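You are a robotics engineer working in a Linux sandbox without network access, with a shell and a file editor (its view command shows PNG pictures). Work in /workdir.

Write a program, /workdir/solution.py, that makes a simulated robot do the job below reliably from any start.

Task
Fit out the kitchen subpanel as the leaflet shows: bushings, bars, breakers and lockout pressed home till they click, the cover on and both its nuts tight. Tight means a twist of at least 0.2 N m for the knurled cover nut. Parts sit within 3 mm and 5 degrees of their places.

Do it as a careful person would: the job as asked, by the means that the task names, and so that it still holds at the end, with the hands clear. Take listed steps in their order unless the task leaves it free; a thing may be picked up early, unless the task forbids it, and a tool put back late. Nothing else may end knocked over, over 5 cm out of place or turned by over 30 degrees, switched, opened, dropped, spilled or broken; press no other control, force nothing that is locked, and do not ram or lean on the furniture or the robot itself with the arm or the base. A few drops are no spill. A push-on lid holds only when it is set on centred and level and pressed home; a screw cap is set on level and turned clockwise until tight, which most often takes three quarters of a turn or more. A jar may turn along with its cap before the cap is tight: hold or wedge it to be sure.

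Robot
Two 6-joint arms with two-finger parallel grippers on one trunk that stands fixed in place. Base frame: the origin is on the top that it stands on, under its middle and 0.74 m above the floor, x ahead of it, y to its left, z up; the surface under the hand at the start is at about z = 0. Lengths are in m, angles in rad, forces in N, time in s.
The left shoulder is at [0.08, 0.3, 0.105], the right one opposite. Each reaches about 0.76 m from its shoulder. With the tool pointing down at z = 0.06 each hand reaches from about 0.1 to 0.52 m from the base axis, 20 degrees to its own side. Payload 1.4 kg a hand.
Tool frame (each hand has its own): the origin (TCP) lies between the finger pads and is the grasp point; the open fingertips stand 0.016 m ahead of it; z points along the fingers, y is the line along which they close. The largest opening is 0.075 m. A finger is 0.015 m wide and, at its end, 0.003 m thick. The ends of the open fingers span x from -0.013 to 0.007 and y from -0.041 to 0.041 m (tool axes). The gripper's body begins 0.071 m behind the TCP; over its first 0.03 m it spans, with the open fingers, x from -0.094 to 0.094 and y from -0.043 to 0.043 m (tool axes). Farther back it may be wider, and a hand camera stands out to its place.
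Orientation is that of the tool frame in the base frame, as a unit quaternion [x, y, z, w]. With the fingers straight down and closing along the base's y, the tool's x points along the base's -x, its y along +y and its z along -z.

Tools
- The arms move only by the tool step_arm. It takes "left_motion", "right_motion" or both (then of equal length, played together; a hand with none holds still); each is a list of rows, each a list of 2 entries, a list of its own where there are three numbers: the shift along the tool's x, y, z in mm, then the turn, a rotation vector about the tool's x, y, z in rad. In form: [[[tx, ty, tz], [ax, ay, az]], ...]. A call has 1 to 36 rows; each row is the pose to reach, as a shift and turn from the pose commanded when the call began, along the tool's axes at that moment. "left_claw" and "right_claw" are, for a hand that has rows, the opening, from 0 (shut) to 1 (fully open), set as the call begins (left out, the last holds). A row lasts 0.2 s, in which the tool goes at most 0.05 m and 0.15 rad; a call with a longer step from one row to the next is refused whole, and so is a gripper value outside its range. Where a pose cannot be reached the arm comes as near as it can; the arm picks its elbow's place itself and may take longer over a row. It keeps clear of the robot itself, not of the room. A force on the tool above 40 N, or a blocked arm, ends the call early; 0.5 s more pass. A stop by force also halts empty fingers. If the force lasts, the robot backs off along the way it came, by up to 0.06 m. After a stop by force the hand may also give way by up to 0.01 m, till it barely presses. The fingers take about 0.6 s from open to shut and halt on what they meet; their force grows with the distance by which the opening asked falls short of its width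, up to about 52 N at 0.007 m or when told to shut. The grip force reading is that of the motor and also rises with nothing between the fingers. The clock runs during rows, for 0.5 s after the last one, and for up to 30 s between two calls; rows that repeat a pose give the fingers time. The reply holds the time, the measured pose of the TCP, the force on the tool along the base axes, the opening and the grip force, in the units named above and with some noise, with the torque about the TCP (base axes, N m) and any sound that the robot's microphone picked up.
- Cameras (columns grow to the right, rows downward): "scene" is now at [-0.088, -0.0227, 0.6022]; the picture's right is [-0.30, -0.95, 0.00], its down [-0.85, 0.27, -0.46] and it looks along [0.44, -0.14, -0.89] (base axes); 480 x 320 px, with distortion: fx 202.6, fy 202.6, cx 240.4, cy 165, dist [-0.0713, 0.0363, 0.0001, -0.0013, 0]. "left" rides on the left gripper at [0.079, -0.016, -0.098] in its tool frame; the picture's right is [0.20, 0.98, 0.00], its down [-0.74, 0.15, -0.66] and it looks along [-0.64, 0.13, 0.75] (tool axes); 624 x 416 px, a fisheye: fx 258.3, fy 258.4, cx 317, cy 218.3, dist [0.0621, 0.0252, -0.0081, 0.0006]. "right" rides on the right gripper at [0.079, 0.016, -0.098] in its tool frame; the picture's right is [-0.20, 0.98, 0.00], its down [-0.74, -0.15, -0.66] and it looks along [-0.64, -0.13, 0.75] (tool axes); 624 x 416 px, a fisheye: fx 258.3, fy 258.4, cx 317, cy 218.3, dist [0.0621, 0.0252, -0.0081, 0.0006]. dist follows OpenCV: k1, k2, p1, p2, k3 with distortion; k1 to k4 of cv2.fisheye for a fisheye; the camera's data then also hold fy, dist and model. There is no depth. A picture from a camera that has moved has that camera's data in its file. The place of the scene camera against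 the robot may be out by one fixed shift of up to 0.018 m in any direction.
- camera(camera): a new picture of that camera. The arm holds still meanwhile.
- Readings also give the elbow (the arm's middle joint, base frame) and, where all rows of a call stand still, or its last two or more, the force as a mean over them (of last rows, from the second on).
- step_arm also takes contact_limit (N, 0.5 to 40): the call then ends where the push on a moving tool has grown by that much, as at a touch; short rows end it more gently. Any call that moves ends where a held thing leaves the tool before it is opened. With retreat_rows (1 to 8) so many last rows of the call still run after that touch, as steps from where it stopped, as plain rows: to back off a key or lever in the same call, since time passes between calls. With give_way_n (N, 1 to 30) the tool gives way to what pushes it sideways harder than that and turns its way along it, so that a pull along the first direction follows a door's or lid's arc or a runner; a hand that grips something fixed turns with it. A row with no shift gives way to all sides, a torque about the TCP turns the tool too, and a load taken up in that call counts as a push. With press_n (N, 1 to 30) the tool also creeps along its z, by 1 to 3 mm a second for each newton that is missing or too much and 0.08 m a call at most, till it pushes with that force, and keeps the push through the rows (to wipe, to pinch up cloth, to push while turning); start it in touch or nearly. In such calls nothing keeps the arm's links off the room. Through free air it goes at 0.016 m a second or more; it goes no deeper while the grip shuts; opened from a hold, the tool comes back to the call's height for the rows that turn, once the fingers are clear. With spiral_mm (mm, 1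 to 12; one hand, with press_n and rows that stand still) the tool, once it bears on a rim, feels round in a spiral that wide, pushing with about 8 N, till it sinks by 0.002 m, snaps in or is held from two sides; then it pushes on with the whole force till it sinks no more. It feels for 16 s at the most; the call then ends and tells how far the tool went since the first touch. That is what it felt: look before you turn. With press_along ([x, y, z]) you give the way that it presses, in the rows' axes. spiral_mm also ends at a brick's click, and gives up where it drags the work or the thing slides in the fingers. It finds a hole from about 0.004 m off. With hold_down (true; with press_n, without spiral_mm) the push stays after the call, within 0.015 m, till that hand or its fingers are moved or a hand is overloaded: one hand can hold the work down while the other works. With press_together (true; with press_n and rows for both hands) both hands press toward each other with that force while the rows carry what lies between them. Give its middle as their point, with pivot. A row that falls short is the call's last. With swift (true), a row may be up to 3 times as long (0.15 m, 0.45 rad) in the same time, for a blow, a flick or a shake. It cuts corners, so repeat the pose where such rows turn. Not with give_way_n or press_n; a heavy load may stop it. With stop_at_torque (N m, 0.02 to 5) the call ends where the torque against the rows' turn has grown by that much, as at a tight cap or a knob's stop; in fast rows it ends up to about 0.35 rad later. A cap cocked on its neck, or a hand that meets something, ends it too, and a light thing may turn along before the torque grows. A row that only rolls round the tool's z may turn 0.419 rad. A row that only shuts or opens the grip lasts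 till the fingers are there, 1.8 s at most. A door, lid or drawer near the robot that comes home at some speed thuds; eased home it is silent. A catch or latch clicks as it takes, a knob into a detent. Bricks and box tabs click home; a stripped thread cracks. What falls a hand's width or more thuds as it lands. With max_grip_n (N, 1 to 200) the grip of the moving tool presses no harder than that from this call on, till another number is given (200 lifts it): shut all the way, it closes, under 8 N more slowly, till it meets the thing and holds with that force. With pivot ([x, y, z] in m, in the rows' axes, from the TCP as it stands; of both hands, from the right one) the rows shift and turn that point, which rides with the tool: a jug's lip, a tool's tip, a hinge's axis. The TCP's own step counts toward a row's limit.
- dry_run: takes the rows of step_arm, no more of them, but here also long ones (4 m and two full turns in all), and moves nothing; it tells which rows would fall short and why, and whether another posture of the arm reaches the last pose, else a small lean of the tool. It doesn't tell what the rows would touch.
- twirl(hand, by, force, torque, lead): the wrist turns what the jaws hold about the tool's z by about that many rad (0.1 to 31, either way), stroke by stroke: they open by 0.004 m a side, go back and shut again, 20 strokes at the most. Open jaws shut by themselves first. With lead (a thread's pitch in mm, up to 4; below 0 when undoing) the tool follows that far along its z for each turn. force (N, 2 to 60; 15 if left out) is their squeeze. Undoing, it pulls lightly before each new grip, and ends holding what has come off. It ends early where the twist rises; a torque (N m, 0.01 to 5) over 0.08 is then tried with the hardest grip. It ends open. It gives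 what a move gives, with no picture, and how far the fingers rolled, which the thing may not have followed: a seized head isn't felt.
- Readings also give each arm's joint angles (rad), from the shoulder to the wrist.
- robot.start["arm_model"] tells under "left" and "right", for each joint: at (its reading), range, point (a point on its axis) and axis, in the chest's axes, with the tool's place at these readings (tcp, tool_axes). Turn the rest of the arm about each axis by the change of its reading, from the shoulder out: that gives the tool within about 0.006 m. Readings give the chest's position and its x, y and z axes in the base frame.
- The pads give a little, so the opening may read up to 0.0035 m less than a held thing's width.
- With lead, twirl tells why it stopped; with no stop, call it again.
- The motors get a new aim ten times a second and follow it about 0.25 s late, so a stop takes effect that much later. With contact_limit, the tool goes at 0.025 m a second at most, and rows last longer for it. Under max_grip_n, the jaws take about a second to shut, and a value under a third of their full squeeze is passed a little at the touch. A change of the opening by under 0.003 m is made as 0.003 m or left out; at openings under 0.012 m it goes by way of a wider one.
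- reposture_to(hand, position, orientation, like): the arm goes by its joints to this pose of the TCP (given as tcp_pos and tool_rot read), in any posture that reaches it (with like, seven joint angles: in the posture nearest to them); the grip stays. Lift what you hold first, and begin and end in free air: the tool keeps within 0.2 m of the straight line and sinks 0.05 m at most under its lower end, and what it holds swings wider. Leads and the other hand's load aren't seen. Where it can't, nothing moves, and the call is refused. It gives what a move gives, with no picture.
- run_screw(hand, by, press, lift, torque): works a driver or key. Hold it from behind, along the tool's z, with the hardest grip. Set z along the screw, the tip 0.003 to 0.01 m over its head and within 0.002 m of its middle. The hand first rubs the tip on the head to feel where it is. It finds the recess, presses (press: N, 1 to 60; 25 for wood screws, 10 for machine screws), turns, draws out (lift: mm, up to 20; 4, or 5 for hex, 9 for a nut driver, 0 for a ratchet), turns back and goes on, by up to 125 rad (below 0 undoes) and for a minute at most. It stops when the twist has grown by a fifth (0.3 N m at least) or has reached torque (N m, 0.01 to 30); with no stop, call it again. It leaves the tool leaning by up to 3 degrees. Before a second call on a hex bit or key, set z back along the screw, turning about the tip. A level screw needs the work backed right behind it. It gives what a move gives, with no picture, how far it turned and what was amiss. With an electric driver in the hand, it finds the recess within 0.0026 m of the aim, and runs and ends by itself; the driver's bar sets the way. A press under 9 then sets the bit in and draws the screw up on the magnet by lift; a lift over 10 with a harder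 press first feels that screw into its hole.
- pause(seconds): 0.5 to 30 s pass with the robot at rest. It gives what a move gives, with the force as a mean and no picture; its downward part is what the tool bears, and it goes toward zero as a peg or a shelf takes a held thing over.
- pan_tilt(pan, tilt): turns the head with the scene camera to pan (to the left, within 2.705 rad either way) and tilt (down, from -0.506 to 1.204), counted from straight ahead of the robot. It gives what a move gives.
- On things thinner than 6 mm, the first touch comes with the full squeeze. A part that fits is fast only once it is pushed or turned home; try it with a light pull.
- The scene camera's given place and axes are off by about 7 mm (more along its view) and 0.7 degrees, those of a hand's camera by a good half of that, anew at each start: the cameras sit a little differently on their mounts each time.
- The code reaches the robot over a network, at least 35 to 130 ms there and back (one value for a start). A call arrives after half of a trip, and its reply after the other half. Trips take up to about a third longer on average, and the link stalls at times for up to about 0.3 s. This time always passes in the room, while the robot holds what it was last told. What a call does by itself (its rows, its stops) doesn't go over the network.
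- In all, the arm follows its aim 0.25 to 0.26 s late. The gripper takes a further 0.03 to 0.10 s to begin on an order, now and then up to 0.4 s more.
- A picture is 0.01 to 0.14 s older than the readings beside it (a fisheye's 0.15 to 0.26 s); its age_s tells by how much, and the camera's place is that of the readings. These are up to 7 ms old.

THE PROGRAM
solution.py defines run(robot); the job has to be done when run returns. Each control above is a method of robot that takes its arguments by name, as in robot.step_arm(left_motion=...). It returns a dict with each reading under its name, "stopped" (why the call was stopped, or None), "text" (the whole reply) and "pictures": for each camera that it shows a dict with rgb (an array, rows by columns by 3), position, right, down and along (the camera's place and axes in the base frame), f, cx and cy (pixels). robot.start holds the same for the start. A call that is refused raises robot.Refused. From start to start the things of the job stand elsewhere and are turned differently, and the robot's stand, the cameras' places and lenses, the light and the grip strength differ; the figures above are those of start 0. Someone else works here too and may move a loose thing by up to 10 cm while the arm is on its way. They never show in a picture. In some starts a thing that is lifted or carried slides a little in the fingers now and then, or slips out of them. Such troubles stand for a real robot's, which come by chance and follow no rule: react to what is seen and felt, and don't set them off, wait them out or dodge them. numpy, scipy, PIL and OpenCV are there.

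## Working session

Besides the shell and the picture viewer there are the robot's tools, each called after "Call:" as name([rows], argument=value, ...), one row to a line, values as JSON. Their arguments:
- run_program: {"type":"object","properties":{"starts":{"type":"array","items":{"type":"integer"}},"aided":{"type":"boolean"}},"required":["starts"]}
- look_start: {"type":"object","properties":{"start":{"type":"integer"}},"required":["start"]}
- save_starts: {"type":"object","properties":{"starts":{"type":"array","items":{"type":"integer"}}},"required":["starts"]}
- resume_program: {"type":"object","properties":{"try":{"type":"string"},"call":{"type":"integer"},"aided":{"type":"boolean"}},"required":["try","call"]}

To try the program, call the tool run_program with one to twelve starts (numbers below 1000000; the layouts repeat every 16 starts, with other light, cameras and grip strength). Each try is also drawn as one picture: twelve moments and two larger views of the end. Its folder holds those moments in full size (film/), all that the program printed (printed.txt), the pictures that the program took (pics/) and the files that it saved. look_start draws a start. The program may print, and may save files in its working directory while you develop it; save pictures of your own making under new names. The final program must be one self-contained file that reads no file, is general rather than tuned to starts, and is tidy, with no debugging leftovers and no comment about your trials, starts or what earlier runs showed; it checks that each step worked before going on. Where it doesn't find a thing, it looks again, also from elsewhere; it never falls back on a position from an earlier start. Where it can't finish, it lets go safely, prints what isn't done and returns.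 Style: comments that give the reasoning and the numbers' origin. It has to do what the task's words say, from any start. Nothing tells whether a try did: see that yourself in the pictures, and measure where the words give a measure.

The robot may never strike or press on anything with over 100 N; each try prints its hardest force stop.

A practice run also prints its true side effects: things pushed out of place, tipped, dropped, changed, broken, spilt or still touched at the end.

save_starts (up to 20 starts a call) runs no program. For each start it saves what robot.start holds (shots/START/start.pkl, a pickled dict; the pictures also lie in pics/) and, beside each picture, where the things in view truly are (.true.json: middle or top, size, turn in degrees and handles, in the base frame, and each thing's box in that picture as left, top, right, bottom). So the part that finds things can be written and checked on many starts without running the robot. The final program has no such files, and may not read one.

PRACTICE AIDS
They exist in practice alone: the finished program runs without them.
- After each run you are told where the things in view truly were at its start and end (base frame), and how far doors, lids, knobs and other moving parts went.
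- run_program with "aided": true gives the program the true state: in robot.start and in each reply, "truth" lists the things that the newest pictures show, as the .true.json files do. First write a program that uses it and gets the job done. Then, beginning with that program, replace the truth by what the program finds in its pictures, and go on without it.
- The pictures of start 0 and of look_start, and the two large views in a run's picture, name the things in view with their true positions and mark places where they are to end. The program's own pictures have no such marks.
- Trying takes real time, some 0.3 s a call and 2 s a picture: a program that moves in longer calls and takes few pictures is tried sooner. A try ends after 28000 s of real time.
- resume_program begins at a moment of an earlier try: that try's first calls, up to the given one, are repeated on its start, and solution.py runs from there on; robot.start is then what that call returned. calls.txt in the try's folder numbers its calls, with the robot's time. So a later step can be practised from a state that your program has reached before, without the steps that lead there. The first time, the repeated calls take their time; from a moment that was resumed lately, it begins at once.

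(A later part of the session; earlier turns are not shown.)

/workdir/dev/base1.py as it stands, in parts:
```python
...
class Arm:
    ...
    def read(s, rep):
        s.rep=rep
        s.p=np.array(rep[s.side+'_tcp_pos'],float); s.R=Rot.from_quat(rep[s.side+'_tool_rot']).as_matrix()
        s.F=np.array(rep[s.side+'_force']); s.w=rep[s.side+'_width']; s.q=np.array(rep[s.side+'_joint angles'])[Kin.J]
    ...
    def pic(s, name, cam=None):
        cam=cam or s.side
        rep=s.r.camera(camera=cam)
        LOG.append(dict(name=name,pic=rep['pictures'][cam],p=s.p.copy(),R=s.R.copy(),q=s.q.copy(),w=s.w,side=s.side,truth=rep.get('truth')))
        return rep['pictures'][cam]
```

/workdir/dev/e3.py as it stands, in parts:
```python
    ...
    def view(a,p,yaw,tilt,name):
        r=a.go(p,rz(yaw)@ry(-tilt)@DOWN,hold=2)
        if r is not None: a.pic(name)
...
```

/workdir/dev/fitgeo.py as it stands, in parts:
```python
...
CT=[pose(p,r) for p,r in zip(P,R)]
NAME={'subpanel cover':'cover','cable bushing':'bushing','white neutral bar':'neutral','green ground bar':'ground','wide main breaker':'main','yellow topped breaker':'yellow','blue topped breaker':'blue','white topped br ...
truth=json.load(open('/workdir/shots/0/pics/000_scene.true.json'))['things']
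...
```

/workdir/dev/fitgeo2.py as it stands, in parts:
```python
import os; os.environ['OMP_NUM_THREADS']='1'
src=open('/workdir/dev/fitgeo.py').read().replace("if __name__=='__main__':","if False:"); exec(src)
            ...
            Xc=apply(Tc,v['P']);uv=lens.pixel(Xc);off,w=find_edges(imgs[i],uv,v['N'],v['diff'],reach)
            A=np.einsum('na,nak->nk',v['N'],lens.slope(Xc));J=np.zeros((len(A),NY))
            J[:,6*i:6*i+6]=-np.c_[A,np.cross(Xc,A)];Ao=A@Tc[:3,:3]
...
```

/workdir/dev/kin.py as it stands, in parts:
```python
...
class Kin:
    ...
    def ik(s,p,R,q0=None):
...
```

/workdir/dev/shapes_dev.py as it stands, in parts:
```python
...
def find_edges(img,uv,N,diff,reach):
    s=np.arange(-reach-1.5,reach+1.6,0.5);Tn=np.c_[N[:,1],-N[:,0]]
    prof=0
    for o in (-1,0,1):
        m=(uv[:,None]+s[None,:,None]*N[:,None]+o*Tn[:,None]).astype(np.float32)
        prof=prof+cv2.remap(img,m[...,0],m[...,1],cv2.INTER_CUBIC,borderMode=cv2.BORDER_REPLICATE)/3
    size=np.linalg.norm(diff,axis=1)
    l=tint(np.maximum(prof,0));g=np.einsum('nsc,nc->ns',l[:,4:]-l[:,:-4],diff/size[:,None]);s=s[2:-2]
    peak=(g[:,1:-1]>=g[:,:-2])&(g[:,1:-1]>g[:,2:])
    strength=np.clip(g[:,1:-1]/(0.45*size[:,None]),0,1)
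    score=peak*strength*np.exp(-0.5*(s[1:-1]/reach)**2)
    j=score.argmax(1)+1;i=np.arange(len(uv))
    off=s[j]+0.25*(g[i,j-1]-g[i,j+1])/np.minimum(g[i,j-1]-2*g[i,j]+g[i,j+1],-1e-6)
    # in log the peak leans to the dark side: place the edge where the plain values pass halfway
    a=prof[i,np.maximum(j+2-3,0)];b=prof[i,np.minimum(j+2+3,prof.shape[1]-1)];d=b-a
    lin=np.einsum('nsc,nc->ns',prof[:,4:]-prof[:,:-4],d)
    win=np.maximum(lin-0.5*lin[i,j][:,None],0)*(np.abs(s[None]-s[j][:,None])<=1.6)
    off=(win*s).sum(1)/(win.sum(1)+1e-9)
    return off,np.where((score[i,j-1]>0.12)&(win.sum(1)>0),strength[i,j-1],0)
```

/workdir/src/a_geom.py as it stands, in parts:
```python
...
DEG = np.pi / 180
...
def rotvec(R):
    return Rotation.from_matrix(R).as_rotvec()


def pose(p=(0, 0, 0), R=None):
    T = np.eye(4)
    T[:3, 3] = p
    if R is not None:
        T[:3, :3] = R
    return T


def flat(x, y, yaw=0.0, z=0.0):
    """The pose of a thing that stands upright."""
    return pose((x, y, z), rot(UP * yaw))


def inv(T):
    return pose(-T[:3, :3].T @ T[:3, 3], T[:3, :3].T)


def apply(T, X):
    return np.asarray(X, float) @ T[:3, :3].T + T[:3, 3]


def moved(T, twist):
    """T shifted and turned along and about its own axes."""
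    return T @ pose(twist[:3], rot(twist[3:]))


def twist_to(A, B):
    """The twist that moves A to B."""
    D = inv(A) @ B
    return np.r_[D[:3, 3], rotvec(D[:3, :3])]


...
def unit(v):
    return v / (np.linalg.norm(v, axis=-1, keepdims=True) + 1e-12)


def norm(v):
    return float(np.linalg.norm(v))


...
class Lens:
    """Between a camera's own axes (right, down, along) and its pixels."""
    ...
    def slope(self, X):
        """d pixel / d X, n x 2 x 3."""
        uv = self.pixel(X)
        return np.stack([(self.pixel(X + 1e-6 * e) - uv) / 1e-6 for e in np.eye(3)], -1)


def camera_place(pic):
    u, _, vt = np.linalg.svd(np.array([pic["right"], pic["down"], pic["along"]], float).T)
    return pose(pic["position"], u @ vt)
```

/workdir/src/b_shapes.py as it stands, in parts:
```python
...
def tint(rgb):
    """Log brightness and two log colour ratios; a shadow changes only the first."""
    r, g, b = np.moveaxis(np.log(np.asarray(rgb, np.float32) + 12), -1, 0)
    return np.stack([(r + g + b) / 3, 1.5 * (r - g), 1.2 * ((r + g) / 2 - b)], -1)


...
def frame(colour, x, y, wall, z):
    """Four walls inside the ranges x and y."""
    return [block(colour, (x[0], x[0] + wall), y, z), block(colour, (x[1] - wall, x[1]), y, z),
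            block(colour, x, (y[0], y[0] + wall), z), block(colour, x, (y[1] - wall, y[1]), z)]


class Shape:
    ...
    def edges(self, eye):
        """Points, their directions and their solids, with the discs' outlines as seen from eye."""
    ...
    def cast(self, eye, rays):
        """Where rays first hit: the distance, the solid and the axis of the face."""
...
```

View /workdir/tmp/a.png

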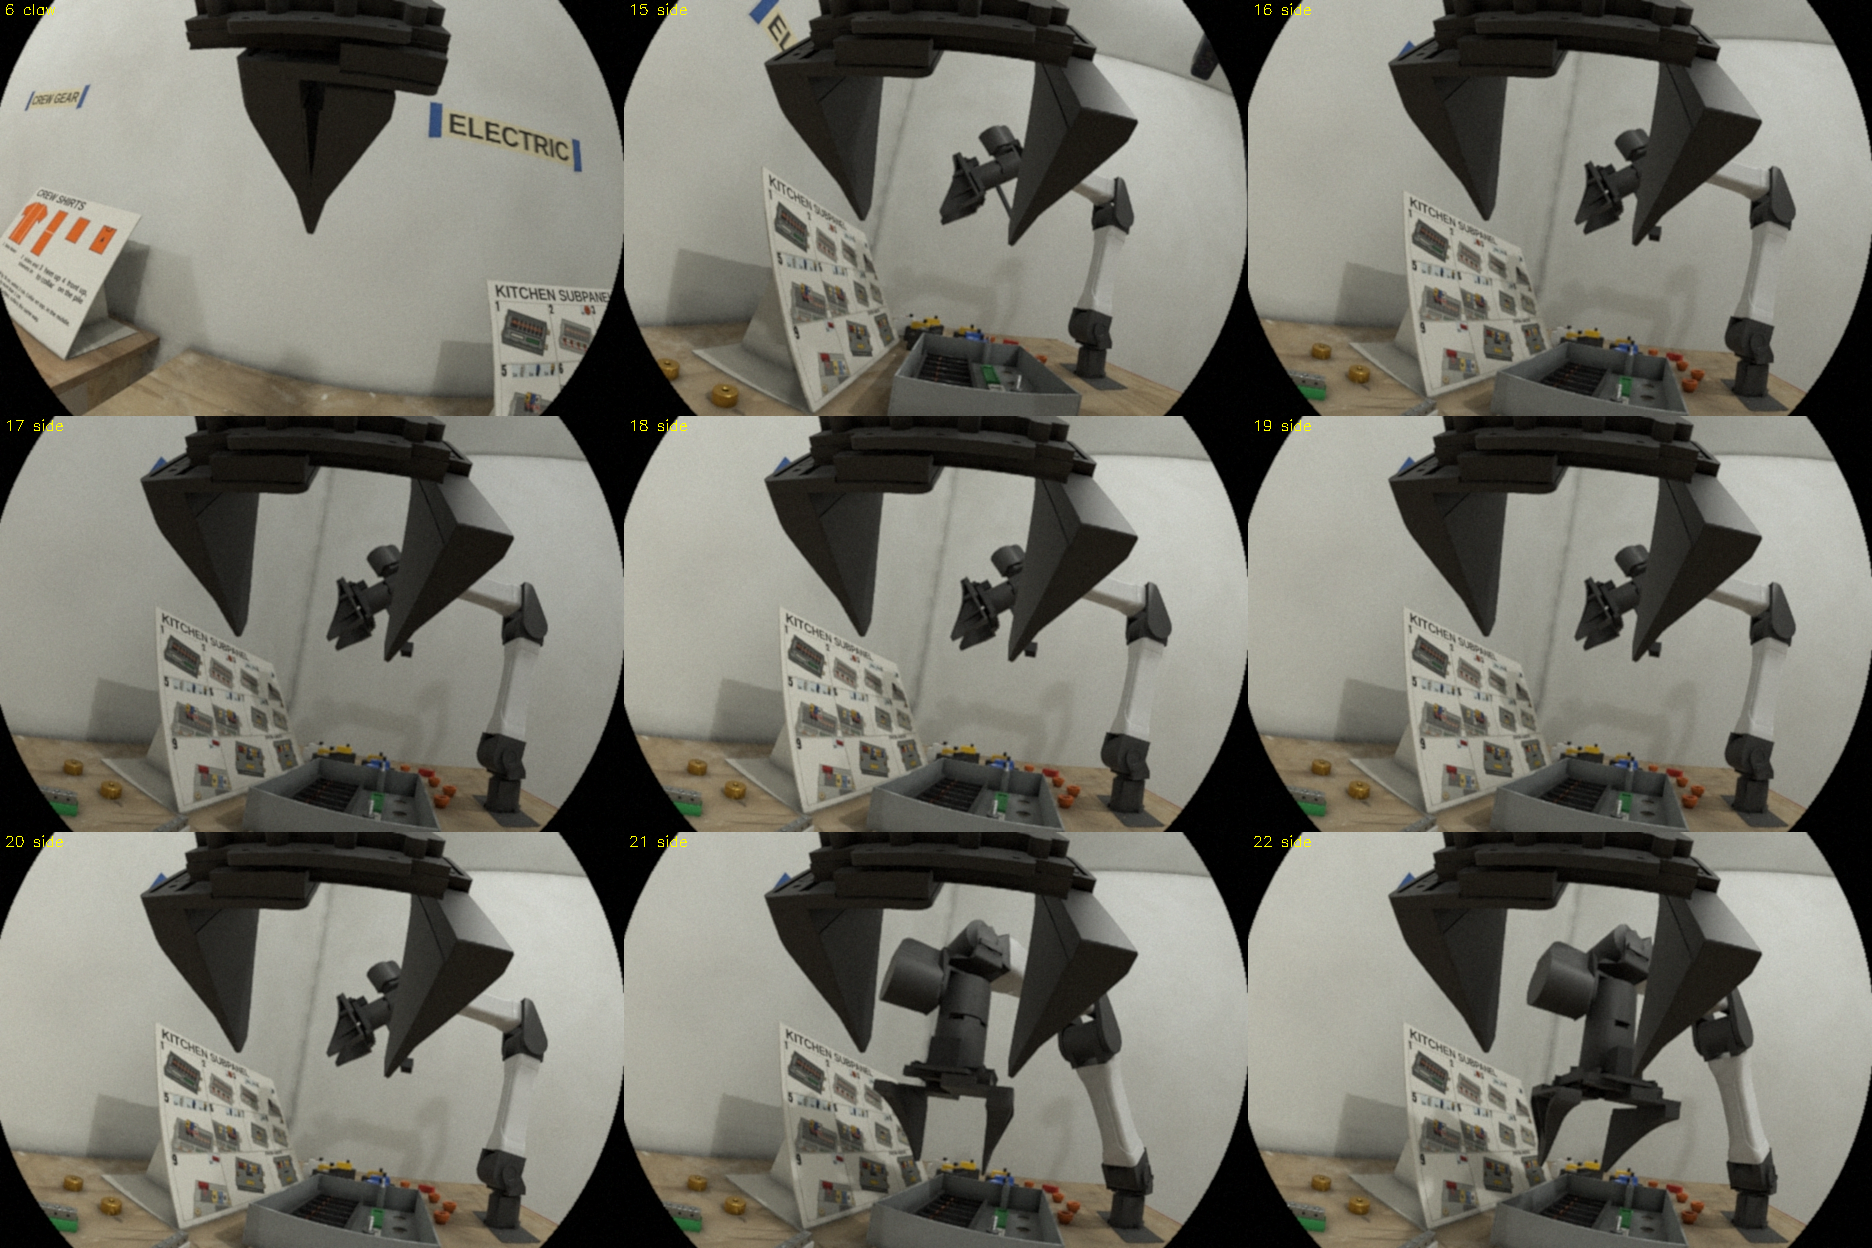

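```bash
cd /workdir; python - <<'E'
exec(open('src/a_geom.py').read())
import pickle
np.set_printoptions(suppress=True,linewidth=170)
for s in range(0,16,2):
    st=pickle.load(open(f'shots/{s}/start.pkl','rb'))
    for side in ('left','right'):
        T=pose(st[side+'_tcp_pos'],Rotation.from_quat(st[side+'_tool_rot']).as_matrix())
        p=st['pictures'][side]; M=inv(T)@camera_place(p)
        m=st['arm_model'][side]; Tm=pose(np.array(m['tcp'])+st['chest position'],Rotation.from_matrix(np.array(m['tool_axes']).T).as_matrix())
        print(s,side,(M[:3,3]*1000).round(1),(rotvec(M[:3,:3])/DEG).round(2),p['f'],p['cx'],p['cy'],p['rgb'].shape,'model-read',(twist_to(Tm,T)*[1000,1000,1000,57,57,57]).round(2),st['chest position'])
    p=st['pictures']['scene']; print('   scene',p['position'],p['f'],p['rgb'].shape,st['head pan, tilt'])
E
python - <<'E'
import pickle,numpy as np,sys
sys.path.insert(0,'/workdir/dev')
from kin import *
np.set_printoptions(suppress=True,linewidth=190)
M=pickle.load(open('/workdir/runs/006_start0/mov.pkl','rb')); st=pickle.load(open('/workdir/shots/0/start.pkl','rb'))
K=Kin(st,'right'); M=[m for m in M if m['side']=='right'][-72:-20]
pq=None
for m in M[:45]:
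    qc=K.ik(m['cp'],m['cR'],np.array(m['rep']['right_joint angles'])[Kin.J])[0]; q=np.array(m['rep']['right_joint angles'])[Kin.J]
    if pq is not None: print('dcmd',((qc-pqc)*1000).round(0),'pull',((qc-pq)*1000).round(0),'moved',((q-pq)*1000).round(0),'left',((qc-q)*1000).round(0))
    pq,pqc=q,qc
E
```

```text
0 left [ 78.7 -15.9 -97.4] [-34.35 -27.99  74.8 ] 258.3 317.0 218.3 (416, 624, 3) model-read [ 0.1  -0.1   0.1   0.03 -0.02 -0.01] [0.0001, 0.0001, 0.105]
0 right [ 77.8  15.6 -97.6] [-29.48 -36.27  96.82] 258.3 317.0 218.3 (416, 624, 3) model-read [ 0.3  -0.1   0.1  -0.04 -0.01  0.07] [0.0001, 0.0001, 0.105]
   scene [-0.088  -0.0227  0.6022] 202.6 (320, 480, 3) [-0.305, 1.094]
2 left [ 78.6 -16.  -97.4] [-34.42 -27.97  74.7 ] 258.3 317.0 218.3 (416, 624, 3) model-read [-0.   -0.   -0.1   0.02  0.04 -0.05] [0.0, -0.0001, 0.1049]
2 right [ 79.4  15.5 -97.4] [-29.59 -36.2   96.73] 258.3 317.0 218.3 (416, 624, 3) model-read [-0.1   0.1  -0.    0.03  0.05  0.07] [0.0, -0.0001, 0.1049]
   scene [-0.0688 -0.0246  0.6219] 222.8 (320, 480, 3) [-0.264, 0.864]
4 left [ 78.5 -16.9 -97.4] [-34.46 -27.95  74.69] 258.3 317.0 218.3 (416, 624, 3) model-read [-0.2   0.    0.2   0.06  0.06 -0.  ] [-0.0001, 0.0001, 0.1051]
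4 right [ 79.7  16.1 -97.5] [-29.58 -36.18  96.71] 258.3 317.0 218.3 (416, 624, 3) model-read [-0.2   0.    0.2   0.01  0.03  0.09] [-0.0001, 0.0001, 0.1051]
   scene [-0.0825 -0.0262  0.6077] 261.6 (320, 480, 3) [-0.325, 1.025]
6 left [ 78.8 -16.8 -97.2] [-34.35 -27.99  74.84] 258.3 317.0 218.3 (416, 624, 3) model-read [ 0.1  -0.   -0.1   0.02  0.01 -0.05] [0.0, 0.0, 0.105]
6 right [ 78.2  17.4 -97.5] [-29.51 -36.33  96.86] 258.3 317.0 218.3 (416, 624, 3) model-read [ 0.1  -0.    0.   -0.05  0.05  0.02] [0.0, 0.0, 0.105]
   scene [-0.0956 -0.0385  0.6018] 257.7 (320, 480, 3) [-0.539, 1.1]
8 left [ 78.3 -16.6 -97.5] [-34.25 -27.93  74.68] 258.3 317.0 218.3 (416, 624, 3) model-read [ 0.1   0.2   0.2  -0.02  0.03 -0.01] [-0.0, -0.0001, 0.1051]
8 right [ 79.3  16.2 -97.7] [-29.44 -36.2   96.74] 258.3 317.0 218.3 (416, 624, 3) model-read [-0.    0.1   0.3   0.01  0.03  0.02] [-0.0, -0.0001, 0.1051]
   scene [-0.0716 -0.0159  0.6162] 244.0 (320, 480, 3) [-0.178, 0.927]
10 left [ 78.9 -16.3 -97.5] [-34.31 -27.97  74.72] 258.3 317.0 218.3 (416, 624, 3) model-read [-0.   -0.   -0.2   0.01  0.03 -0.09] [0.0, -0.0, 0.1048]
10 right [ 78.3  16.6 -98.1] [-29.48 -36.09  96.76] 258.3 317.0 218.3 (416, 624, 3) model-read [ 0.1   0.1  -0.2   0.09 -0.03  0.02] [0.0, -0.0, 0.1048]
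   scene [-0.0737 -0.0167  0.614 ] 214.6 (320, 480, 3) [-0.192, 0.949]
12 left [ 78.7 -16.4 -97.4] [-34.33 -27.97  74.75] 258.3 317.0 218.3 (416, 624, 3) model-read [ 0.    0.    0.    0.03 -0.02 -0.02] [-0.0, -0.0001, 0.105]
12 right [ 78.6  16.9 -97.6] [-29.48 -36.28  96.8 ] 258.3 317.0 218.3 (416, 624, 3) model-read [ 0.1   0.2   0.1  -0.02 -0.01  0.03] [-0.0, -0.0001, 0.105]
   scene [-0.0801 -0.02    0.6084] 255.1 (320, 480, 3) [-0.244, 1.016]
14 left [ 78.6 -15.8 -97.5] [-34.33 -27.84  74.68] 258.3 317.0 218.3 (416, 624, 3) model-read [-0.    0.2  -0.1  -0.01 -0.02 -0.01] [0.0001, -0.0001, 0.1049]
14 right [ 78.4  15.9 -97.7] [-29.49 -36.16  96.92] 258.3 317.0 218.3 (416, 624, 3) model-read [ 0.   -0.   -0.2   0.01 -0.   -0.11] [0.0001, -0.0001, 0.1049]
   scene [-0.0625 -0.018   0.6284] 200.1 (320, 480, 3) [-0.183, 0.798]
dcmd [  6.   5.  -6. -11.  -1.  -2.] pull [  5.   6.  -6. -11.  -5.   3.] moved [  7.   4.  -2. -10.  -2.   1.] left [-2.  2. -4. -1. -3.  2.]
dcmd [-14.  -2.  -7.  -3.  -0.  -4.] pull [-16.   0. -11.  -4.  -3.  -2.] moved [-14.   0. -10.   0.   0.  -1.] left [-2.  0. -1. -4. -3. -1.]
dcmd [ 4.  5.  1. 14. -1.  2.] pull [ 2.  5. -0. 10. -5.  1.] moved [ 3.  5. -2. 10.  0.  1.] left [-1. -0.  2.  0. -5.  0.]
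dcmd [ 5. -1. -3. -8.  1.  0.] pull [ 4. -2. -1. -8. -4.  1.] moved [ 4. -2.  3. -9. -1.  0.] left [ 0.  0. -4.  1. -3.  1.]
dcmd [-16.  -5.  -1.  15.   9.   7.] pull [-16.  -4.  -5.  16.   7.   8.] moved [-14.  -3.  -1.  11.   5.   0.] left [-2. -1. -4.  5.  2.  8.]
dcmd [ 1. -1.  6.  9. -9.  9.] pull [-1. -2.  2. 14. -7. 16.] moved [ 0. -2.  1. 12. -4. 14.] left [-1.  0.  1.  2. -3.  2.]
dcmd [10.  4.  2. -8. 16. 10.] pull [ 9.  4.  3. -6. 13. 12.] moved [ 7.  2.  6. -7.  9.  4.] left [ 2.  2. -3.  1.  4.  8.]
dcmd [ 10.   6.   2. -13.  -1.  -4.] pull [ 12.   8.  -2. -12.   3.   4.] moved [ 12.   5.   0. -10.   2.   2.] left [-0.  3. -2. -2.  1.  2.]
dcmd [ -9.  -1.   1.   6. -10. -13.] pull [ -9.   2.  -0.   4.  -9. -11.] moved [-5.  0.  1.  0. -4. -2.] left [-4.  2. -1.  4. -5. -9.]
dcmd [ -6. -20.  25. -13.  10. -10.] pull [-10. -18.  24.  -9.   6. -19.] moved [ -9. -19.  26.  -7.   2. -12.] left [-1.  1. -2. -2.  4. -7.]
dcmd [ 10.  10.  -5. -15.  -0.   5.] pull [  9.  11.  -8. -16.   4.  -2.] moved [ 12.  12. -10.  -7.   2.   0.] left [-3. -1.  2. -9.  2. -2.]
dcmd [ 4. -3.  2. -3. -6.  5.] pull [  1.  -3.   5. -13.  -4.   3.] moved [  2.  -2.   5. -13.   0.   0.] left [-1. -1. -0.  0. -4.  3.]
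dcmd [ -2.  11.  -7.   3.  -2. -13.] pull [ -3.  10.  -7.   3.  -6. -10.] moved [ 0. 11. -7.  2. -4. -6.] left [-3. -1. -0.  1. -2. -4.]
dcmd [-8.  1. -3. 18. -4. 13.] pull [-11.  -0.  -3.  19.  -6.  10.] moved [-7. -2. -1. 16. -5.  4.] left [-4.  2. -2.  3. -1.  6.]
dcmd [ -3.  21. -11. -16.   9.  21.] pull [ -7.  23. -13. -13.   8.  26.] moved [ -4.  25. -18.  -7.   9.  24.] left [-3. -2.  5. -6. -1.  2.]
dcmd [  3. -12.  -8.  -5.   4.  -2.] pull [ -0. -14.  -3. -10.   3.  -0.] moved [  4. -11.  -5.  -7.   3.   0.] left [-4. -3.  2. -3. -0. -0.]
dcmd [  0. -11.   5.  -2.  -7.  -5.] pull [ -4. -13.   7.  -5.  -7.  -5.] moved [ 0. -9.  3. -2. -1. -1.] left [-4. -4.  4. -3. -6. -4.]
dcmd [-10.  -0.  -3.  10.   0.  -7.] pull [-14.  -4.   1.   6.  -5. -10.] moved [-12.  -1.  -7.   9.  -2.  -6.] left [-2. -3.  8. -3. -3. -4.]
dcmd [ 8. -6.  8. 12.  8.  3.] pull [ 5. -9. 15.  9.  4. -1.] moved [ 5. -6. 13.  5.  2.  0.] left [ 0. -3.  2.  4.  2. -1.]
dcmd [ 14.  12.  -1. -32.  -5. -26.] pull [ 14.   9.   1. -28.  -2. -27.] moved [ 16.   9.   0. -21.   0. -22.] left [-2.  0.  1. -7. -2. -5.]
dcmd [-9. -3. -4.  4. -8.  3.] pull [-12.  -3.  -3.  -3. -11.  -2.] moved [-7.  0. -2.  0. -4.  1.] left [-5. -3. -1. -3. -7. -3.]
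dcmd [ 2.  3. -0. 19. 14.  9.] pull [-2.  1. -1. 16.  7.  6.] moved [ 1.  0.  0. 12.  7.  4.] left [-3.  1. -1.  4.  0.  2.]
dcmd [-12.   2.   2.   8.   1.   0.] pull [-15.   3.   0.  12.   1.   2.] moved [-15.   0.   5.   6.  -2.   0.] left [-0.  3. -5.  6.  3.  2.]
dcmd [  5.  -7. -10.   2.  -8.   6.] pull [  5.  -4. -15.   8.  -5.   8.] moved [  5.  -2. -10.   3.   0.   2.] left [-0. -2. -5.  5. -5.  6.]
dcmd [ -2.  -2. -10. -10.   0. -40.] pull [ -3.  -3. -15.  -5.  -5. -35.] moved [ -2.  -5.  -7.  -9.  -3. -32.] left [-1.  2. -8.  4. -2. -3.]
dcmd [  4.  -3.  -0. -14.   5.   5.] pull [  3.  -1.  -9. -10.   3.   2.] moved [  4.   0.  -2. -12.   2.   2.] left [-1. -1. -7.  2.  1.  0.]
dcmd [-1. -3. 15.  9. -0. -6.] pull [-2. -4.  8. 10.  1. -6.] moved [ 3. -7. 16.  2.  1.  0.] left [-5.  3. -8.  8. -0. -6.]
dcmd [10.  4.  7.  7.  6. 11.] pull [ 5.  7. -1. 16.  6.  5.] moved [9. 2. 7. 3. 6. 3.] left [-4.  5. -8. 13.  0.  2.]
dcmd [  2.  -3.  -8.  13. -18.   3.] pull [ -2.   2. -17.  25. -18.   5.] moved [  2.   0. -11.  18. -14.   0.] left [-4.  2. -6.  7. -4.  5.]
dcmd [ -5. -17.  11.  -4.  -8.  16.] pull [ -9. -14.   5.   3. -12.  21.] moved [ -4. -11.   7.   0.  -2.  20.] left [ -5.  -3.  -2.   3. -10.   1.]
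dcmd [ -3.  11.   0.  -2. -11. -12.] pull [ -8.   8.  -1.   1. -21. -11.] moved [ -3.   6.   2.   0. -14.  -2.] left [-5.  2. -3.  1. -7. -9.]
dcmd [ 6.  0. -3. 16. -2. -2.] pull [  1.   2.  -6.  17.  -9. -11.] moved [ 3.  3. -5. 14. -5. -4.] left [-2. -1. -1.  3. -4. -7.]
dcmd [-4.  3. -4. -7. -4.  9.] pull [-5.  2. -6. -4. -8.  2.] moved [-2.  2.  0. -7. -2.  0.] left [-3.  0. -6.  3. -6.  2.]
dcmd [  4.  -3.   1. -10.   6.  11.] pull [ 1. -2. -4. -8.  1. 13.] moved [ 2.  0. -4. -5.  0.  6.] left [-1. -2. -0. -3.  1.  7.]
dcmd [  1.  35. -12.  17.   3.  11.] pull [ -1.  33. -12.  14.   4.  18.] moved [ 4. 28. -9. 12.  3. 15.] left [-5.  5. -3.  2.  1.  3.]
dcmd [ -2. -13.  -1.  23.   6. -22.] pull [ -6.  -8.  -4.  25.   8. -20.] moved [ -6.  -7.  -1.  17.   4. -17.] left [-0. -1. -3.  8.  4. -3.]
dcmd [-4. -3.  1.  2. 13. -1.] pull [-5. -4. -1. 10. 17. -3.] moved [-3. -2. -2.  7. 17.  0.] left [-2. -2.  1.  3. -0. -3.]
dcmd [ -2. -10.  -0. -21.  11.  13.] pull [ -4. -13.   1. -18.  11.  10.] moved [ -4.  -9.   0. -12.   7.   3.] left [ 0. -4.  1. -6.  4.  7.]
dcmd [ -5.  -8.  -5. -11. -27. -12.] pull [ -5. -12.  -5. -17. -23.  -5.] moved [ -5.  -8.  -2. -10. -21.  -3.] left [-0. -4. -3. -7. -2. -2.]
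dcmd [ 22.  -5.  18. -12.  48.   5.] pull [ 22.  -9.  15. -19.  46.   3.] moved [ 21.  -7.  12. -14.  46.   0.] left [ 1. -2.  3. -5. -0.  3.]
dcmd [-6. 14. -2. -6. -7. -1.] pull [ -5.  13.   1. -11.  -7.   1.] moved [ -2.   7.   6. -11.  -2.   0.] left [-3.  6. -5.  0. -5.  1.]
dcmd [  3.  -7.   4.  12. -12.   1.] pull [ -0.  -2.  -1.  13. -17.   2.] moved [ 0.  1. -4. 14. -7.  0.] left [ -0.  -3.   3.  -1. -10.   2.]
dcmd [ -7.  11.  -4.  -2. -11.  -4.] pull [ -8.   9.  -1.  -3. -21.  -2.] moved [ -7.   2.   4.  -5. -16.   0.] left [-1.  7. -5.  2. -5. -2.]
dcmd [ -1.   0.  -3.   1. -11.  -6.] pull [ -2.   7.  -8.   3. -16.  -8.] moved [ 2.  5. -6.  3. -7. -5.] left [-4.  2. -2. -0. -9. -3.]
```

```bash
cd /workdir; cat > src/c_vision.py <<'E'


# ----------------------------------------------------------------------------
# Seeing: a shape is laid over a picture and moved until its edges lie on the
# picture's edges.  That gives its pose against the camera to a few tenths of a
# millimetre, whatever the arm's readings are worth.
# ----------------------------------------------------------------------------

class Thing:
    """A shape at a pose in the base frame."""

    def __init__(self, kind, T, shape=None):
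        self.kind, self.T, self.shape = kind, T, shape or SHAPES[kind]

    def at(self, T):
        return Thing(self.kind, T, self.shape)

    @property
    def middle(self):
        return apply(self.T, self.shape.middle)

    def distance(self, points):
        return self.shape.distance(apply(inv(self.T), points))


# share: how many of the edge points that should show were found; count: how many should show.
Fit = namedtuple("Fit", "T information share count")
Trace = namedtuple("Trace", "depth thing solid tint")


class View:
    """A picture, where its camera is believed to be, and which pixels the hand leaves free."""

    def __init__(self, pic, place):
        self.lens, self.place = Lens(pic), place
        self.rgb = pic["rgb"].astype(np.float32)
        self.free = np.ones(self.rgb.shape[:2], np.uint8)
        if self.lens.fisheye:  # its picture is a disc as wide as the frame
            w, h = self.lens.size
            self.free = cv2.circle(0 * self.free, (w // 2, h // 2), w // 2 - 6, 1, -1)

    def pixel(self, X):
        return self.lens.pixel(apply(inv(self.place), X))

    def rays(self, uv):
        return self.lens.ray(uv) @ self.place[:3, :3].T

    def hide(self, points, rim=3):
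        """Marks what a convex body with these points hides."""
        hull = cv2.convexHull(self.pixel(points).round().astype(np.int32))
        cv2.fillConvexPoly(self.free, hull, 0)
        cv2.polylines(self.free, [hull], True, 0, 2 * rim)

    def inside(self, X):
        X = apply(inv(self.place), X)
        uv = self.lens.pixel(X)
        return (X[:, 2] > 0.3 * np.linalg.norm(X, axis=1)) & (uv > 2).all(1) & (uv < np.subtract(self.lens.size, 3)).all(1)

    def shows(self, X):
        ok = self.inside(X)
        u, v = self.pixel(X[ok]).round().astype(int).T
        ok[ok] = self.free[v, u] > 0
        return ok

    def trace(self, things, uv):
        """What the pixels should show if the things stood on the bare bench."""
        rays, eye, n = self.rays(uv), self.place[:3, 3], len(uv)
        out = Trace(np.full(n, np.inf), np.full(n, -1), np.zeros(n, int), np.tile(tint(COLOURS["wood"]), (n, 1)))
        for i, thing in enumerate(things):
            to = thing.middle - eye
            near = np.flatnonzero(to @ to - np.maximum(rays @ to, 0) ** 2 < thing.shape.radius ** 2)
            if len(near):
                depth, solid, face = thing.shape.cast(apply(inv(thing.T), eye), rays[near] @ thing.T[:3, :3])
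                first = depth < out.depth[near]
                near, solid = near[first], solid[first]
                out.depth[near], out.thing[near], out.solid[near] = depth[first], i, solid
                out.tint[near] = thing.shape.tint[solid] + np.outer(face[first] != 2, SHADE)
        return out

    def normals(self, X, D):
        """The pixels of edge points, the normals of their edges, and how broadside the edges are seen."""
        uv = self.pixel(X)
        along = (self.pixel(X + 1e-4 * D) - uv) / 1e-4
        broad = np.linalg.norm(along, axis=1) * np.linalg.norm(X - self.place[:3, 3], axis=1) / self.lens.f[0]
        return uv, unit(along)[:, ::-1] * (-1, 1), broad

    def outline(self, thing, others):
        """The thing's edge points that should show as one clean step in colour:
        points, normals in the picture, the steps, and weights."""
        eye = self.place[:3, 3]
        P, D, K = thing.shape.edges(apply(inv(thing.T), eye))
        ok = self.shows(apply(thing.T, P))
        P, K, X = P[ok], K[ok], apply(thing.T, P[ok])
        uv, N, broad = self.normals(X, D[ok] @ thing.T[:3, :3].T)
        hits = self.trace([thing] + others, np.vstack([uv + s * N for s in (-0.3, 0.3, -1.6, 1.6)]))
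        depth, which, solid, colour = (a.reshape(4, len(P), *a.shape[1:]) for a in hits)
        gap = depth[:2] - np.linalg.norm(X - eye, axis=1)
        own = (which[:2] == 0) & (solid[:2] == K) & (np.abs(gap) < 3 * MM)
        step = colour[1] - colour[0]
        size = np.linalg.norm(step, axis=1)
        clean = np.linalg.norm(colour[3] - colour[2] - step, axis=1) < 0.5 * size
        ok = own.any(0) & (gap.min(0) > -3 * MM) & (broad > 0.3) & (size > 0.2) & clean
        return P[ok], N[ok], step[ok], np.minimum(1, broad[ok])

    def find_edges(self, uv, N, step, reach):
        """Along each normal: how far off the expected step in colour lies, and how clear it is."""
        s = np.arange(-reach - 1.5, reach + 1.6, 0.5)
        profile = 0
        for aside in (-1, 0, 1):
            at = (uv[:, None] + s[:, None] * N[:, None] + aside * (N[:, None, ::-1] * (1, -1))).astype(np.float32)
            profile = profile + cv2.remap(self.rgb, at, None, cv2.INTER_CUBIC, borderMode=cv2.BORDER_REPLICATE) / 3
        colour, s, i = tint(np.maximum(profile, 0)), s[2:-2], np.arange(len(uv))
        # The lens spreads an edge so that about 0.45 of a sure step lies within two pixels.
        rise = np.einsum("nsc,nc->ns", colour[:, 4:] - colour[:, :-4], step / (0.45 * (step ** 2).sum(1))[:, None])
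        peak = np.pad((rise[:, 1:-1] >= rise[:, :-2]) & (rise[:, 1:-1] > rise[:, 2:]), ((0, 0), (1, 1)))
        score = peak * np.clip(rise, 0, 1) * np.exp(-0.5 * (s / reach) ** 2)
        j = score.argmax(1)
        # In logs the peak leans to the dark side, so the edge is placed by the plain values.
        across = profile[i, np.minimum(j + 5, len(s) + 3)] - profile[i, np.maximum(j - 1, 0)]
        plain = np.einsum("nsc,nc->ns", profile[:, 4:] - profile[:, :-4], across)
        mass = np.maximum(plain - 0.5 * plain[i, j, None], 0) * (np.abs(s - s[j, None]) <= 1.6)
        found = (score[i, j] > 0.12) & (mass.sum(1) > 0)
        return (mass * s).sum(1) / (mass.sum(1) + 1e-9), found * np.clip(rise[i, j], 0, 1)

    def adjust(self, T, spread, outline, reaches):
        """Moves the pose T, known to within `spread` (a twist of sigmas), onto the picture's edges,
        seeking them within ever fewer pixels."""
        start, prior = T, np.diag(np.asarray(spread, float) ** -2.0)
        fit = Fit(T, np.zeros((6, 6)), 0.0, 0)
        for reach in reaches:
            P, N, step, weight = outline(T)
            if len(P) < 10:
                return Fit(T, np.zeros((6, 6)), 0.0, len(P))
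            local = inv(self.place) @ T
            X = apply(local, P)
            off, clear = self.find_edges(self.lens.pixel(X), N, step, reach)
            A = np.einsum("na,nak->nk", N, self.lens.slope(X)) @ local[:3, :3]
            J, d = np.c_[A, np.cross(P, A)], np.zeros(6)
            # An edge is good to half a pixel, but neighbours err alike: count 60 points at most.
            weight = weight * clear * min(1, 60 / len(P)) / 0.5 ** 2
            for scale in reach * np.array([1.0, 0.6, 0.4, 0.3, 0.3]):
                w = weight / (1 + ((off - J @ d) / scale) ** 2) ** 2
                information = (J.T * w) @ J
                d = np.linalg.solve(information + prior, J.T @ (w * off) + prior @ twist_to(T, start))
            T = moved(T, d)
            fit = Fit(T, information, float(np.mean((np.abs(off - J @ d) < 0.9) & (clear > 0.25))), len(P))
        return fit

    def fit(self, thing, others, spread, reaches=(6, 4, 2.5, 2)):
        return self.adjust(thing.T, spread, lambda T: self.outline(thing.at(T), others), reaches)


def spread_of(shift, height, tilt, turn):
    """Sigmas of a pose, from mm and degrees."""
    return np.array([shift * MM, shift * MM, height * MM, tilt * DEG, tilt * DEG, turn * DEG])
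E
cat > dev/lib.py <<'E'
import os,sys,pickle,json,glob,time
os.environ['OMP_NUM_THREADS']='1'; os.environ['OPENBLAS_NUM_THREADS']='1'
for _f in sorted(glob.glob('/workdir/src/*.py')): exec(compile(open(_f).read(),_f,'exec'))
np.set_printoptions(suppress=True,linewidth=190,precision=3)
TW=np.array([1000]*3+[1/DEG]*3)
NAME={'subpanel cover':'cover','cable bushing':'bushing','white neutral bar':'neutral','green ground bar':'ground','wide main breaker':'main','yellow topped breaker':'yellow','blue topped breaker':'blue','white topped breaker':'white','knurled cover nut':'nut'}
def start(s): return pickle.load(open(f'/workdir/shots/{s}/start.pkl','rb'))
def truth(s):
    th={}
    for c in ('scene','left','right'):
        for t in json.load(open(f'/workdir/shots/{s%16}/pics/000_{c}.true.json'))['things']:
            if t['name'] in NAME: th[(NAME[t['name']],tuple(t['centre']))]=t['yaw']+90
    return [Thing(k[0],flat(k[1][0],k[1][1],v*DEG)) for k,v in th.items()]
def draw(view,things,sc=2,gamma=0.75,pts=()):
    im=cv2.resize(view.rgb[...,::-1],None,fx=sc,fy=sc,interpolation=cv2.INTER_CUBIC); im=np.clip((np.maximum(im,0)/255.)**gamma*270,0,255).astype(np.uint8)
    for t in things:
        P=view.outline(t,[o for o in things if o is not t])[0]
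        for u in view.pixel(apply(t.T,P)): cv2.circle(im,tuple(((u+0.5)*sc-0.5).round().astype(int)),1 if sc>3 else 0,(255,0,255),-1)
    for u in pts: cv2.circle(im,tuple(((u+0.5)*sc-0.5).round().astype(int)),1 if sc>3 else 0,(0,255,255),-1)
    return np.ascontiguousarray(im[::-1,::-1] if view.lens.fisheye else im)
def tile(ims,cols,out='/workdir/tmp/a.png',names=None):
    ims=[np.ascontiguousarray(i) for i in ims]
    for i,n in zip(ims,names or []): cv2.putText(i,str(n),(4,14),0,0.5,(0,255,255),1)
    h=max(i.shape[0] for i in ims); w=max(i.shape[1] for i in ims)
    ims=[cv2.copyMakeBorder(i,0,h-i.shape[0],0,w-i.shape[1],0) for i in ims]
    while len(ims)%cols: ims.append(np.zeros_like(ims[0]))
    cv2.imwrite(out,np.vstack([np.hstack(ims[i:i+cols]) for i in range(0,len(ims),cols)]))
E
cat > dev/fitfinger.py <<'E'
exec(open('/workdir/dev/lib.py').read())
G=dict(zt=15.5,yo0=2.5,yo1=7,zk=-11,yo2=23,zc=-51,xb0=-4,xb1=-23,xb2=-51,yi2=3.7,xf=7,yi0=0,yi1=0)
FIX=dict(xf=0.01,yi0=0.3,yi1=0.3,yi2=1,zt=0.3)
def wire(G,w):
    g=type('g',(),G); P=[];D=[]
    for s in (-1,1):
        loop=np.array([(g.xf,g.yo2,g.zc),(g.xf,g.yo1,g.zk),(g.xf,g.yo0,g.zt),(g.xf,g.yi0,g.zt),(g.xb0,g.yi0,g.zt),(g.xb1,g.yi1,-11),(g.xb2,g.yi2,-51)])*MM
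        loop[:,1]=s*(loop[:,1]+w/2)
        for a,b,n in zip(loop,loop[1:],(20,14,1,5,14,14)):
            f=(np.arange(n)+0.5)/n*(0.8 if n==14 and b[0]<-0.04 else 1); P.append(a+np.outer(f,b-a)); D.append(np.tile(s*unit(b-a),(n,1)))
    return np.vstack(P),np.vstack(D)
data=[]
for s in range(16):
    st=start(s)
    for side in ('left','right'):
        T=pose(st[side+'_tcp_pos'],Rotation.from_quat(st[side+'_tool_rot']).as_matrix()); p=st['pictures'][side]
        data.append((s,side,p,inv(T)@camera_place(p),0.075))
nom={side:pose(np.mean([d[3][:3,3] for d in data if d[1]==side],0),Rotation.from_matrix([d[3][:3,:3] for d in data if d[1]==side]).mean().as_matrix()) for side in ('left','right')}
print({k:(v[:3,3]*1000,rotvec(v[:3,:3])) for k,v in nom.items()})
views=[View(d[2],nom[d[1]]) for d in data]; keys=list(G); G0=dict(G); n=len(views); tw=np.zeros((n,6))
for it,reach in enumerate((16,16,10,6,4,3,2,2,2)):
    H=np.zeros((6*n+len(keys),)*2); g=np.zeros(len(H)); sh=[]
    P,D=wire(G,0.075); dP=[(wire({**G,k:G[k]+0.01},0.075)[0]-P)/0.01 for k in keys]
    for i,v in enumerate(views):
        v.place=moved(nom[data[i][1]],tw[i]); uv,N,b=v.normals(P,D)
        off,cl=v.find_edges(uv,N,np.tile([-0.7,0,0],(len(P),1)),reach)
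        X=apply(inv(v.place),P); A=np.einsum('na,nak->nk',N,v.lens.slope(X)); J=np.zeros((len(P),len(H)))
        J[:,6*i:6*i+6]=-np.c_[A,np.cross(X,A)]
        if it>3:
            for j,d in enumerate(dP): J[:,6*n+j]=(A@v.place[:3,:3].T*d).sum(1)
        w=cl/(1+(off/(0.4*reach))**2)**2/0.25; H+=(J.T*w)@J; g+=J.T@(w*off); sh.append(np.mean((abs(off)<0.6)&(cl>0.25)))
    pr=np.r_[np.tile([1/0.004]*3+[1/(0.3*DEG)]*3,n),[1/FIX.get(k,5) for k in keys]]**2
    d=np.linalg.solve(H+np.diag(pr),g-pr*np.r_[tw.ravel(),[G[k]-G0[k] for k in keys]]); tw+=d[:6*n].reshape(-1,6)
    for j,k in enumerate(keys): G[k]+=d[6*n+j]
    print(it,np.round(np.mean(sh),2),np.round(min(sh),2))
print({k:round(v,2) for k,v in G.items()})
for i,d in enumerate(data): print(d[:2],(views[i].place[:3,3]-nom[d[1]][:3,3])*1000,tw[i,3:]/DEG,round(sh[i],2))
tile([draw(v,[],3,pts=v.pixel(P))[200:800,330:1500] for v in views[:6]],2)
E
python dev/fitfinger.py
```

```text
{'left': (array([ 78.618, -16.364, -97.347]), array([-0.6  , -0.488,  1.304])), 'right': (array([ 78.697,  16.35 , -97.633]), array([-0.515, -0.633,  1.689]))}
0 0.03 0.0
1 0.04 0.0
2 0.06 0.0
3 0.07 0.01
4 0.1 0.01
5 0.1 0.01
6 0.11 0.01
7 0.11 0.01
8 0.11 0.01
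{'zt': np.float64(15.27), 'yo0': np.float64(2.05), 'yo1': np.float64(7.32), 'zk': np.float64(-12.5), 'yo2': np.float64(23.34), 'zc': np.float64(-50.87), 'xb0': np.float64(-3.76), 'xb1': np.float64(-22.62), 'xb2': np.float64(-52.85), 'yi2': np.float64(3.53), 'xf': np.float64(7.0), 'yi0': np.float64(0.23), 'yi1': np.float64(-0.14)}
(0, 'left') [-0.501 -1.303  1.624] [ 0.166 -0.07  -0.125] 0.07
(0, 'right') [ 1.412  0.566 -3.296] [-0.074 -0.012  0.084] 0.18
(1, 'left') [0.665 0.765 4.384] [0.014 0.003 0.117] 0.04
(1, 'right') [-3.047 -2.205 10.255] [0.153 0.021 0.194] 0.11
(2, 'left') [2.882 1.586 2.95 ] [ 0.087 -0.027 -0.154] 0.01
(2, 'right') [-1.999  0.688 -5.227] [-0.154 -0.015 -0.243] 0.21
(3, 'left') [3.524 2.062 3.638] [ 0.058  0.008 -0.002] 0.1
(3, 'right') [-0.555  0.099 -1.184] [-0.101  0.025  0.254] 0.2
(4, 'left') [ 3.221  0.627 -3.435] [0.011 0.036 0.013] 0.07
(4, 'right') [ 2.858 -0.78   2.286] [ 0.038 -0.045 -0.147] 0.16
(5, 'left') [-0.736  1.469  3.264] [ 0.007  0.012 -0.006] 0.02
(5, 'right') [-1.311 -0.675 -4.031] [-0.068 -0.005 -0.024] 0.13
(6, 'left') [ 2.831  1.796 -9.714] [0.044 0.106 0.207] 0.08
(6, 'right') [-1.023  0.082  2.018] [-0.092 -0.046 -0.157] 0.07
(7, 'left') [-2.664  0.607 10.801] [ 0.207 -0.06  -0.115] 0.05
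(7, 'right') [ 1.855 -0.337 -0.164] [ 0.044 -0.024 -0.017] 0.12
(8, 'left') [-0.648  0.567  3.309] [ 0.035  0.022 -0.014] 0.07
(8, 'right') [ 2.733 -0.18  -0.52 ] [0.012 0.119 0.19 ] 0.25
(9, 'left') [0.196 1.044 5.799] [-0.03   0.124  0.223] 0.08
(9, 'right') [ 6.849 -2.656 -0.455] [-0.094 -0.144 -0.142] 0.07
(10, 'left') [-0.164 -0.507  2.237] [ 0.004 -0.025 -0.088] 0.01
(10, 'right') [-0.821 -0.458  8.965] [-0.09  -0.099 -0.236] 0.11
(11, 'left') [5.76  1.451 0.626] [ 0.061  0.05  -0.199] 0.3
(11, 'right') [-0.766  1.667 -7.292] [0.186 0.162 0.572] 0.11
(12, 'left') [1.911 0.594 3.879] [0.018 0.144 0.356] 0.1
(12, 'right') [ 2.926  3.229 -1.588] [0.011 0.099 0.152] 0.12
(13, 'left') [ 2.563  0.248 -2.907] [ 0.012  0.027 -0.033] 0.03
(13, 'right') [ 0.171  1.547 -1.082] [-0.036  0.049  0.077] 0.05
(14, 'left') [-1.784 -0.704  3.915] [ 0.123 -0.166 -0.529] 0.26
(14, 'right') [ 0.8   -1.131 -0.454] [0.157 0.085 0.323] 0.15
(15, 'left') [-2.401  1.867  9.581] [ 0.045 -0.    -0.127] 0.12
(15, 'right') [ 4.563  2.196 -8.822] [-0.176 -0.071 -0.181] 0.15
```

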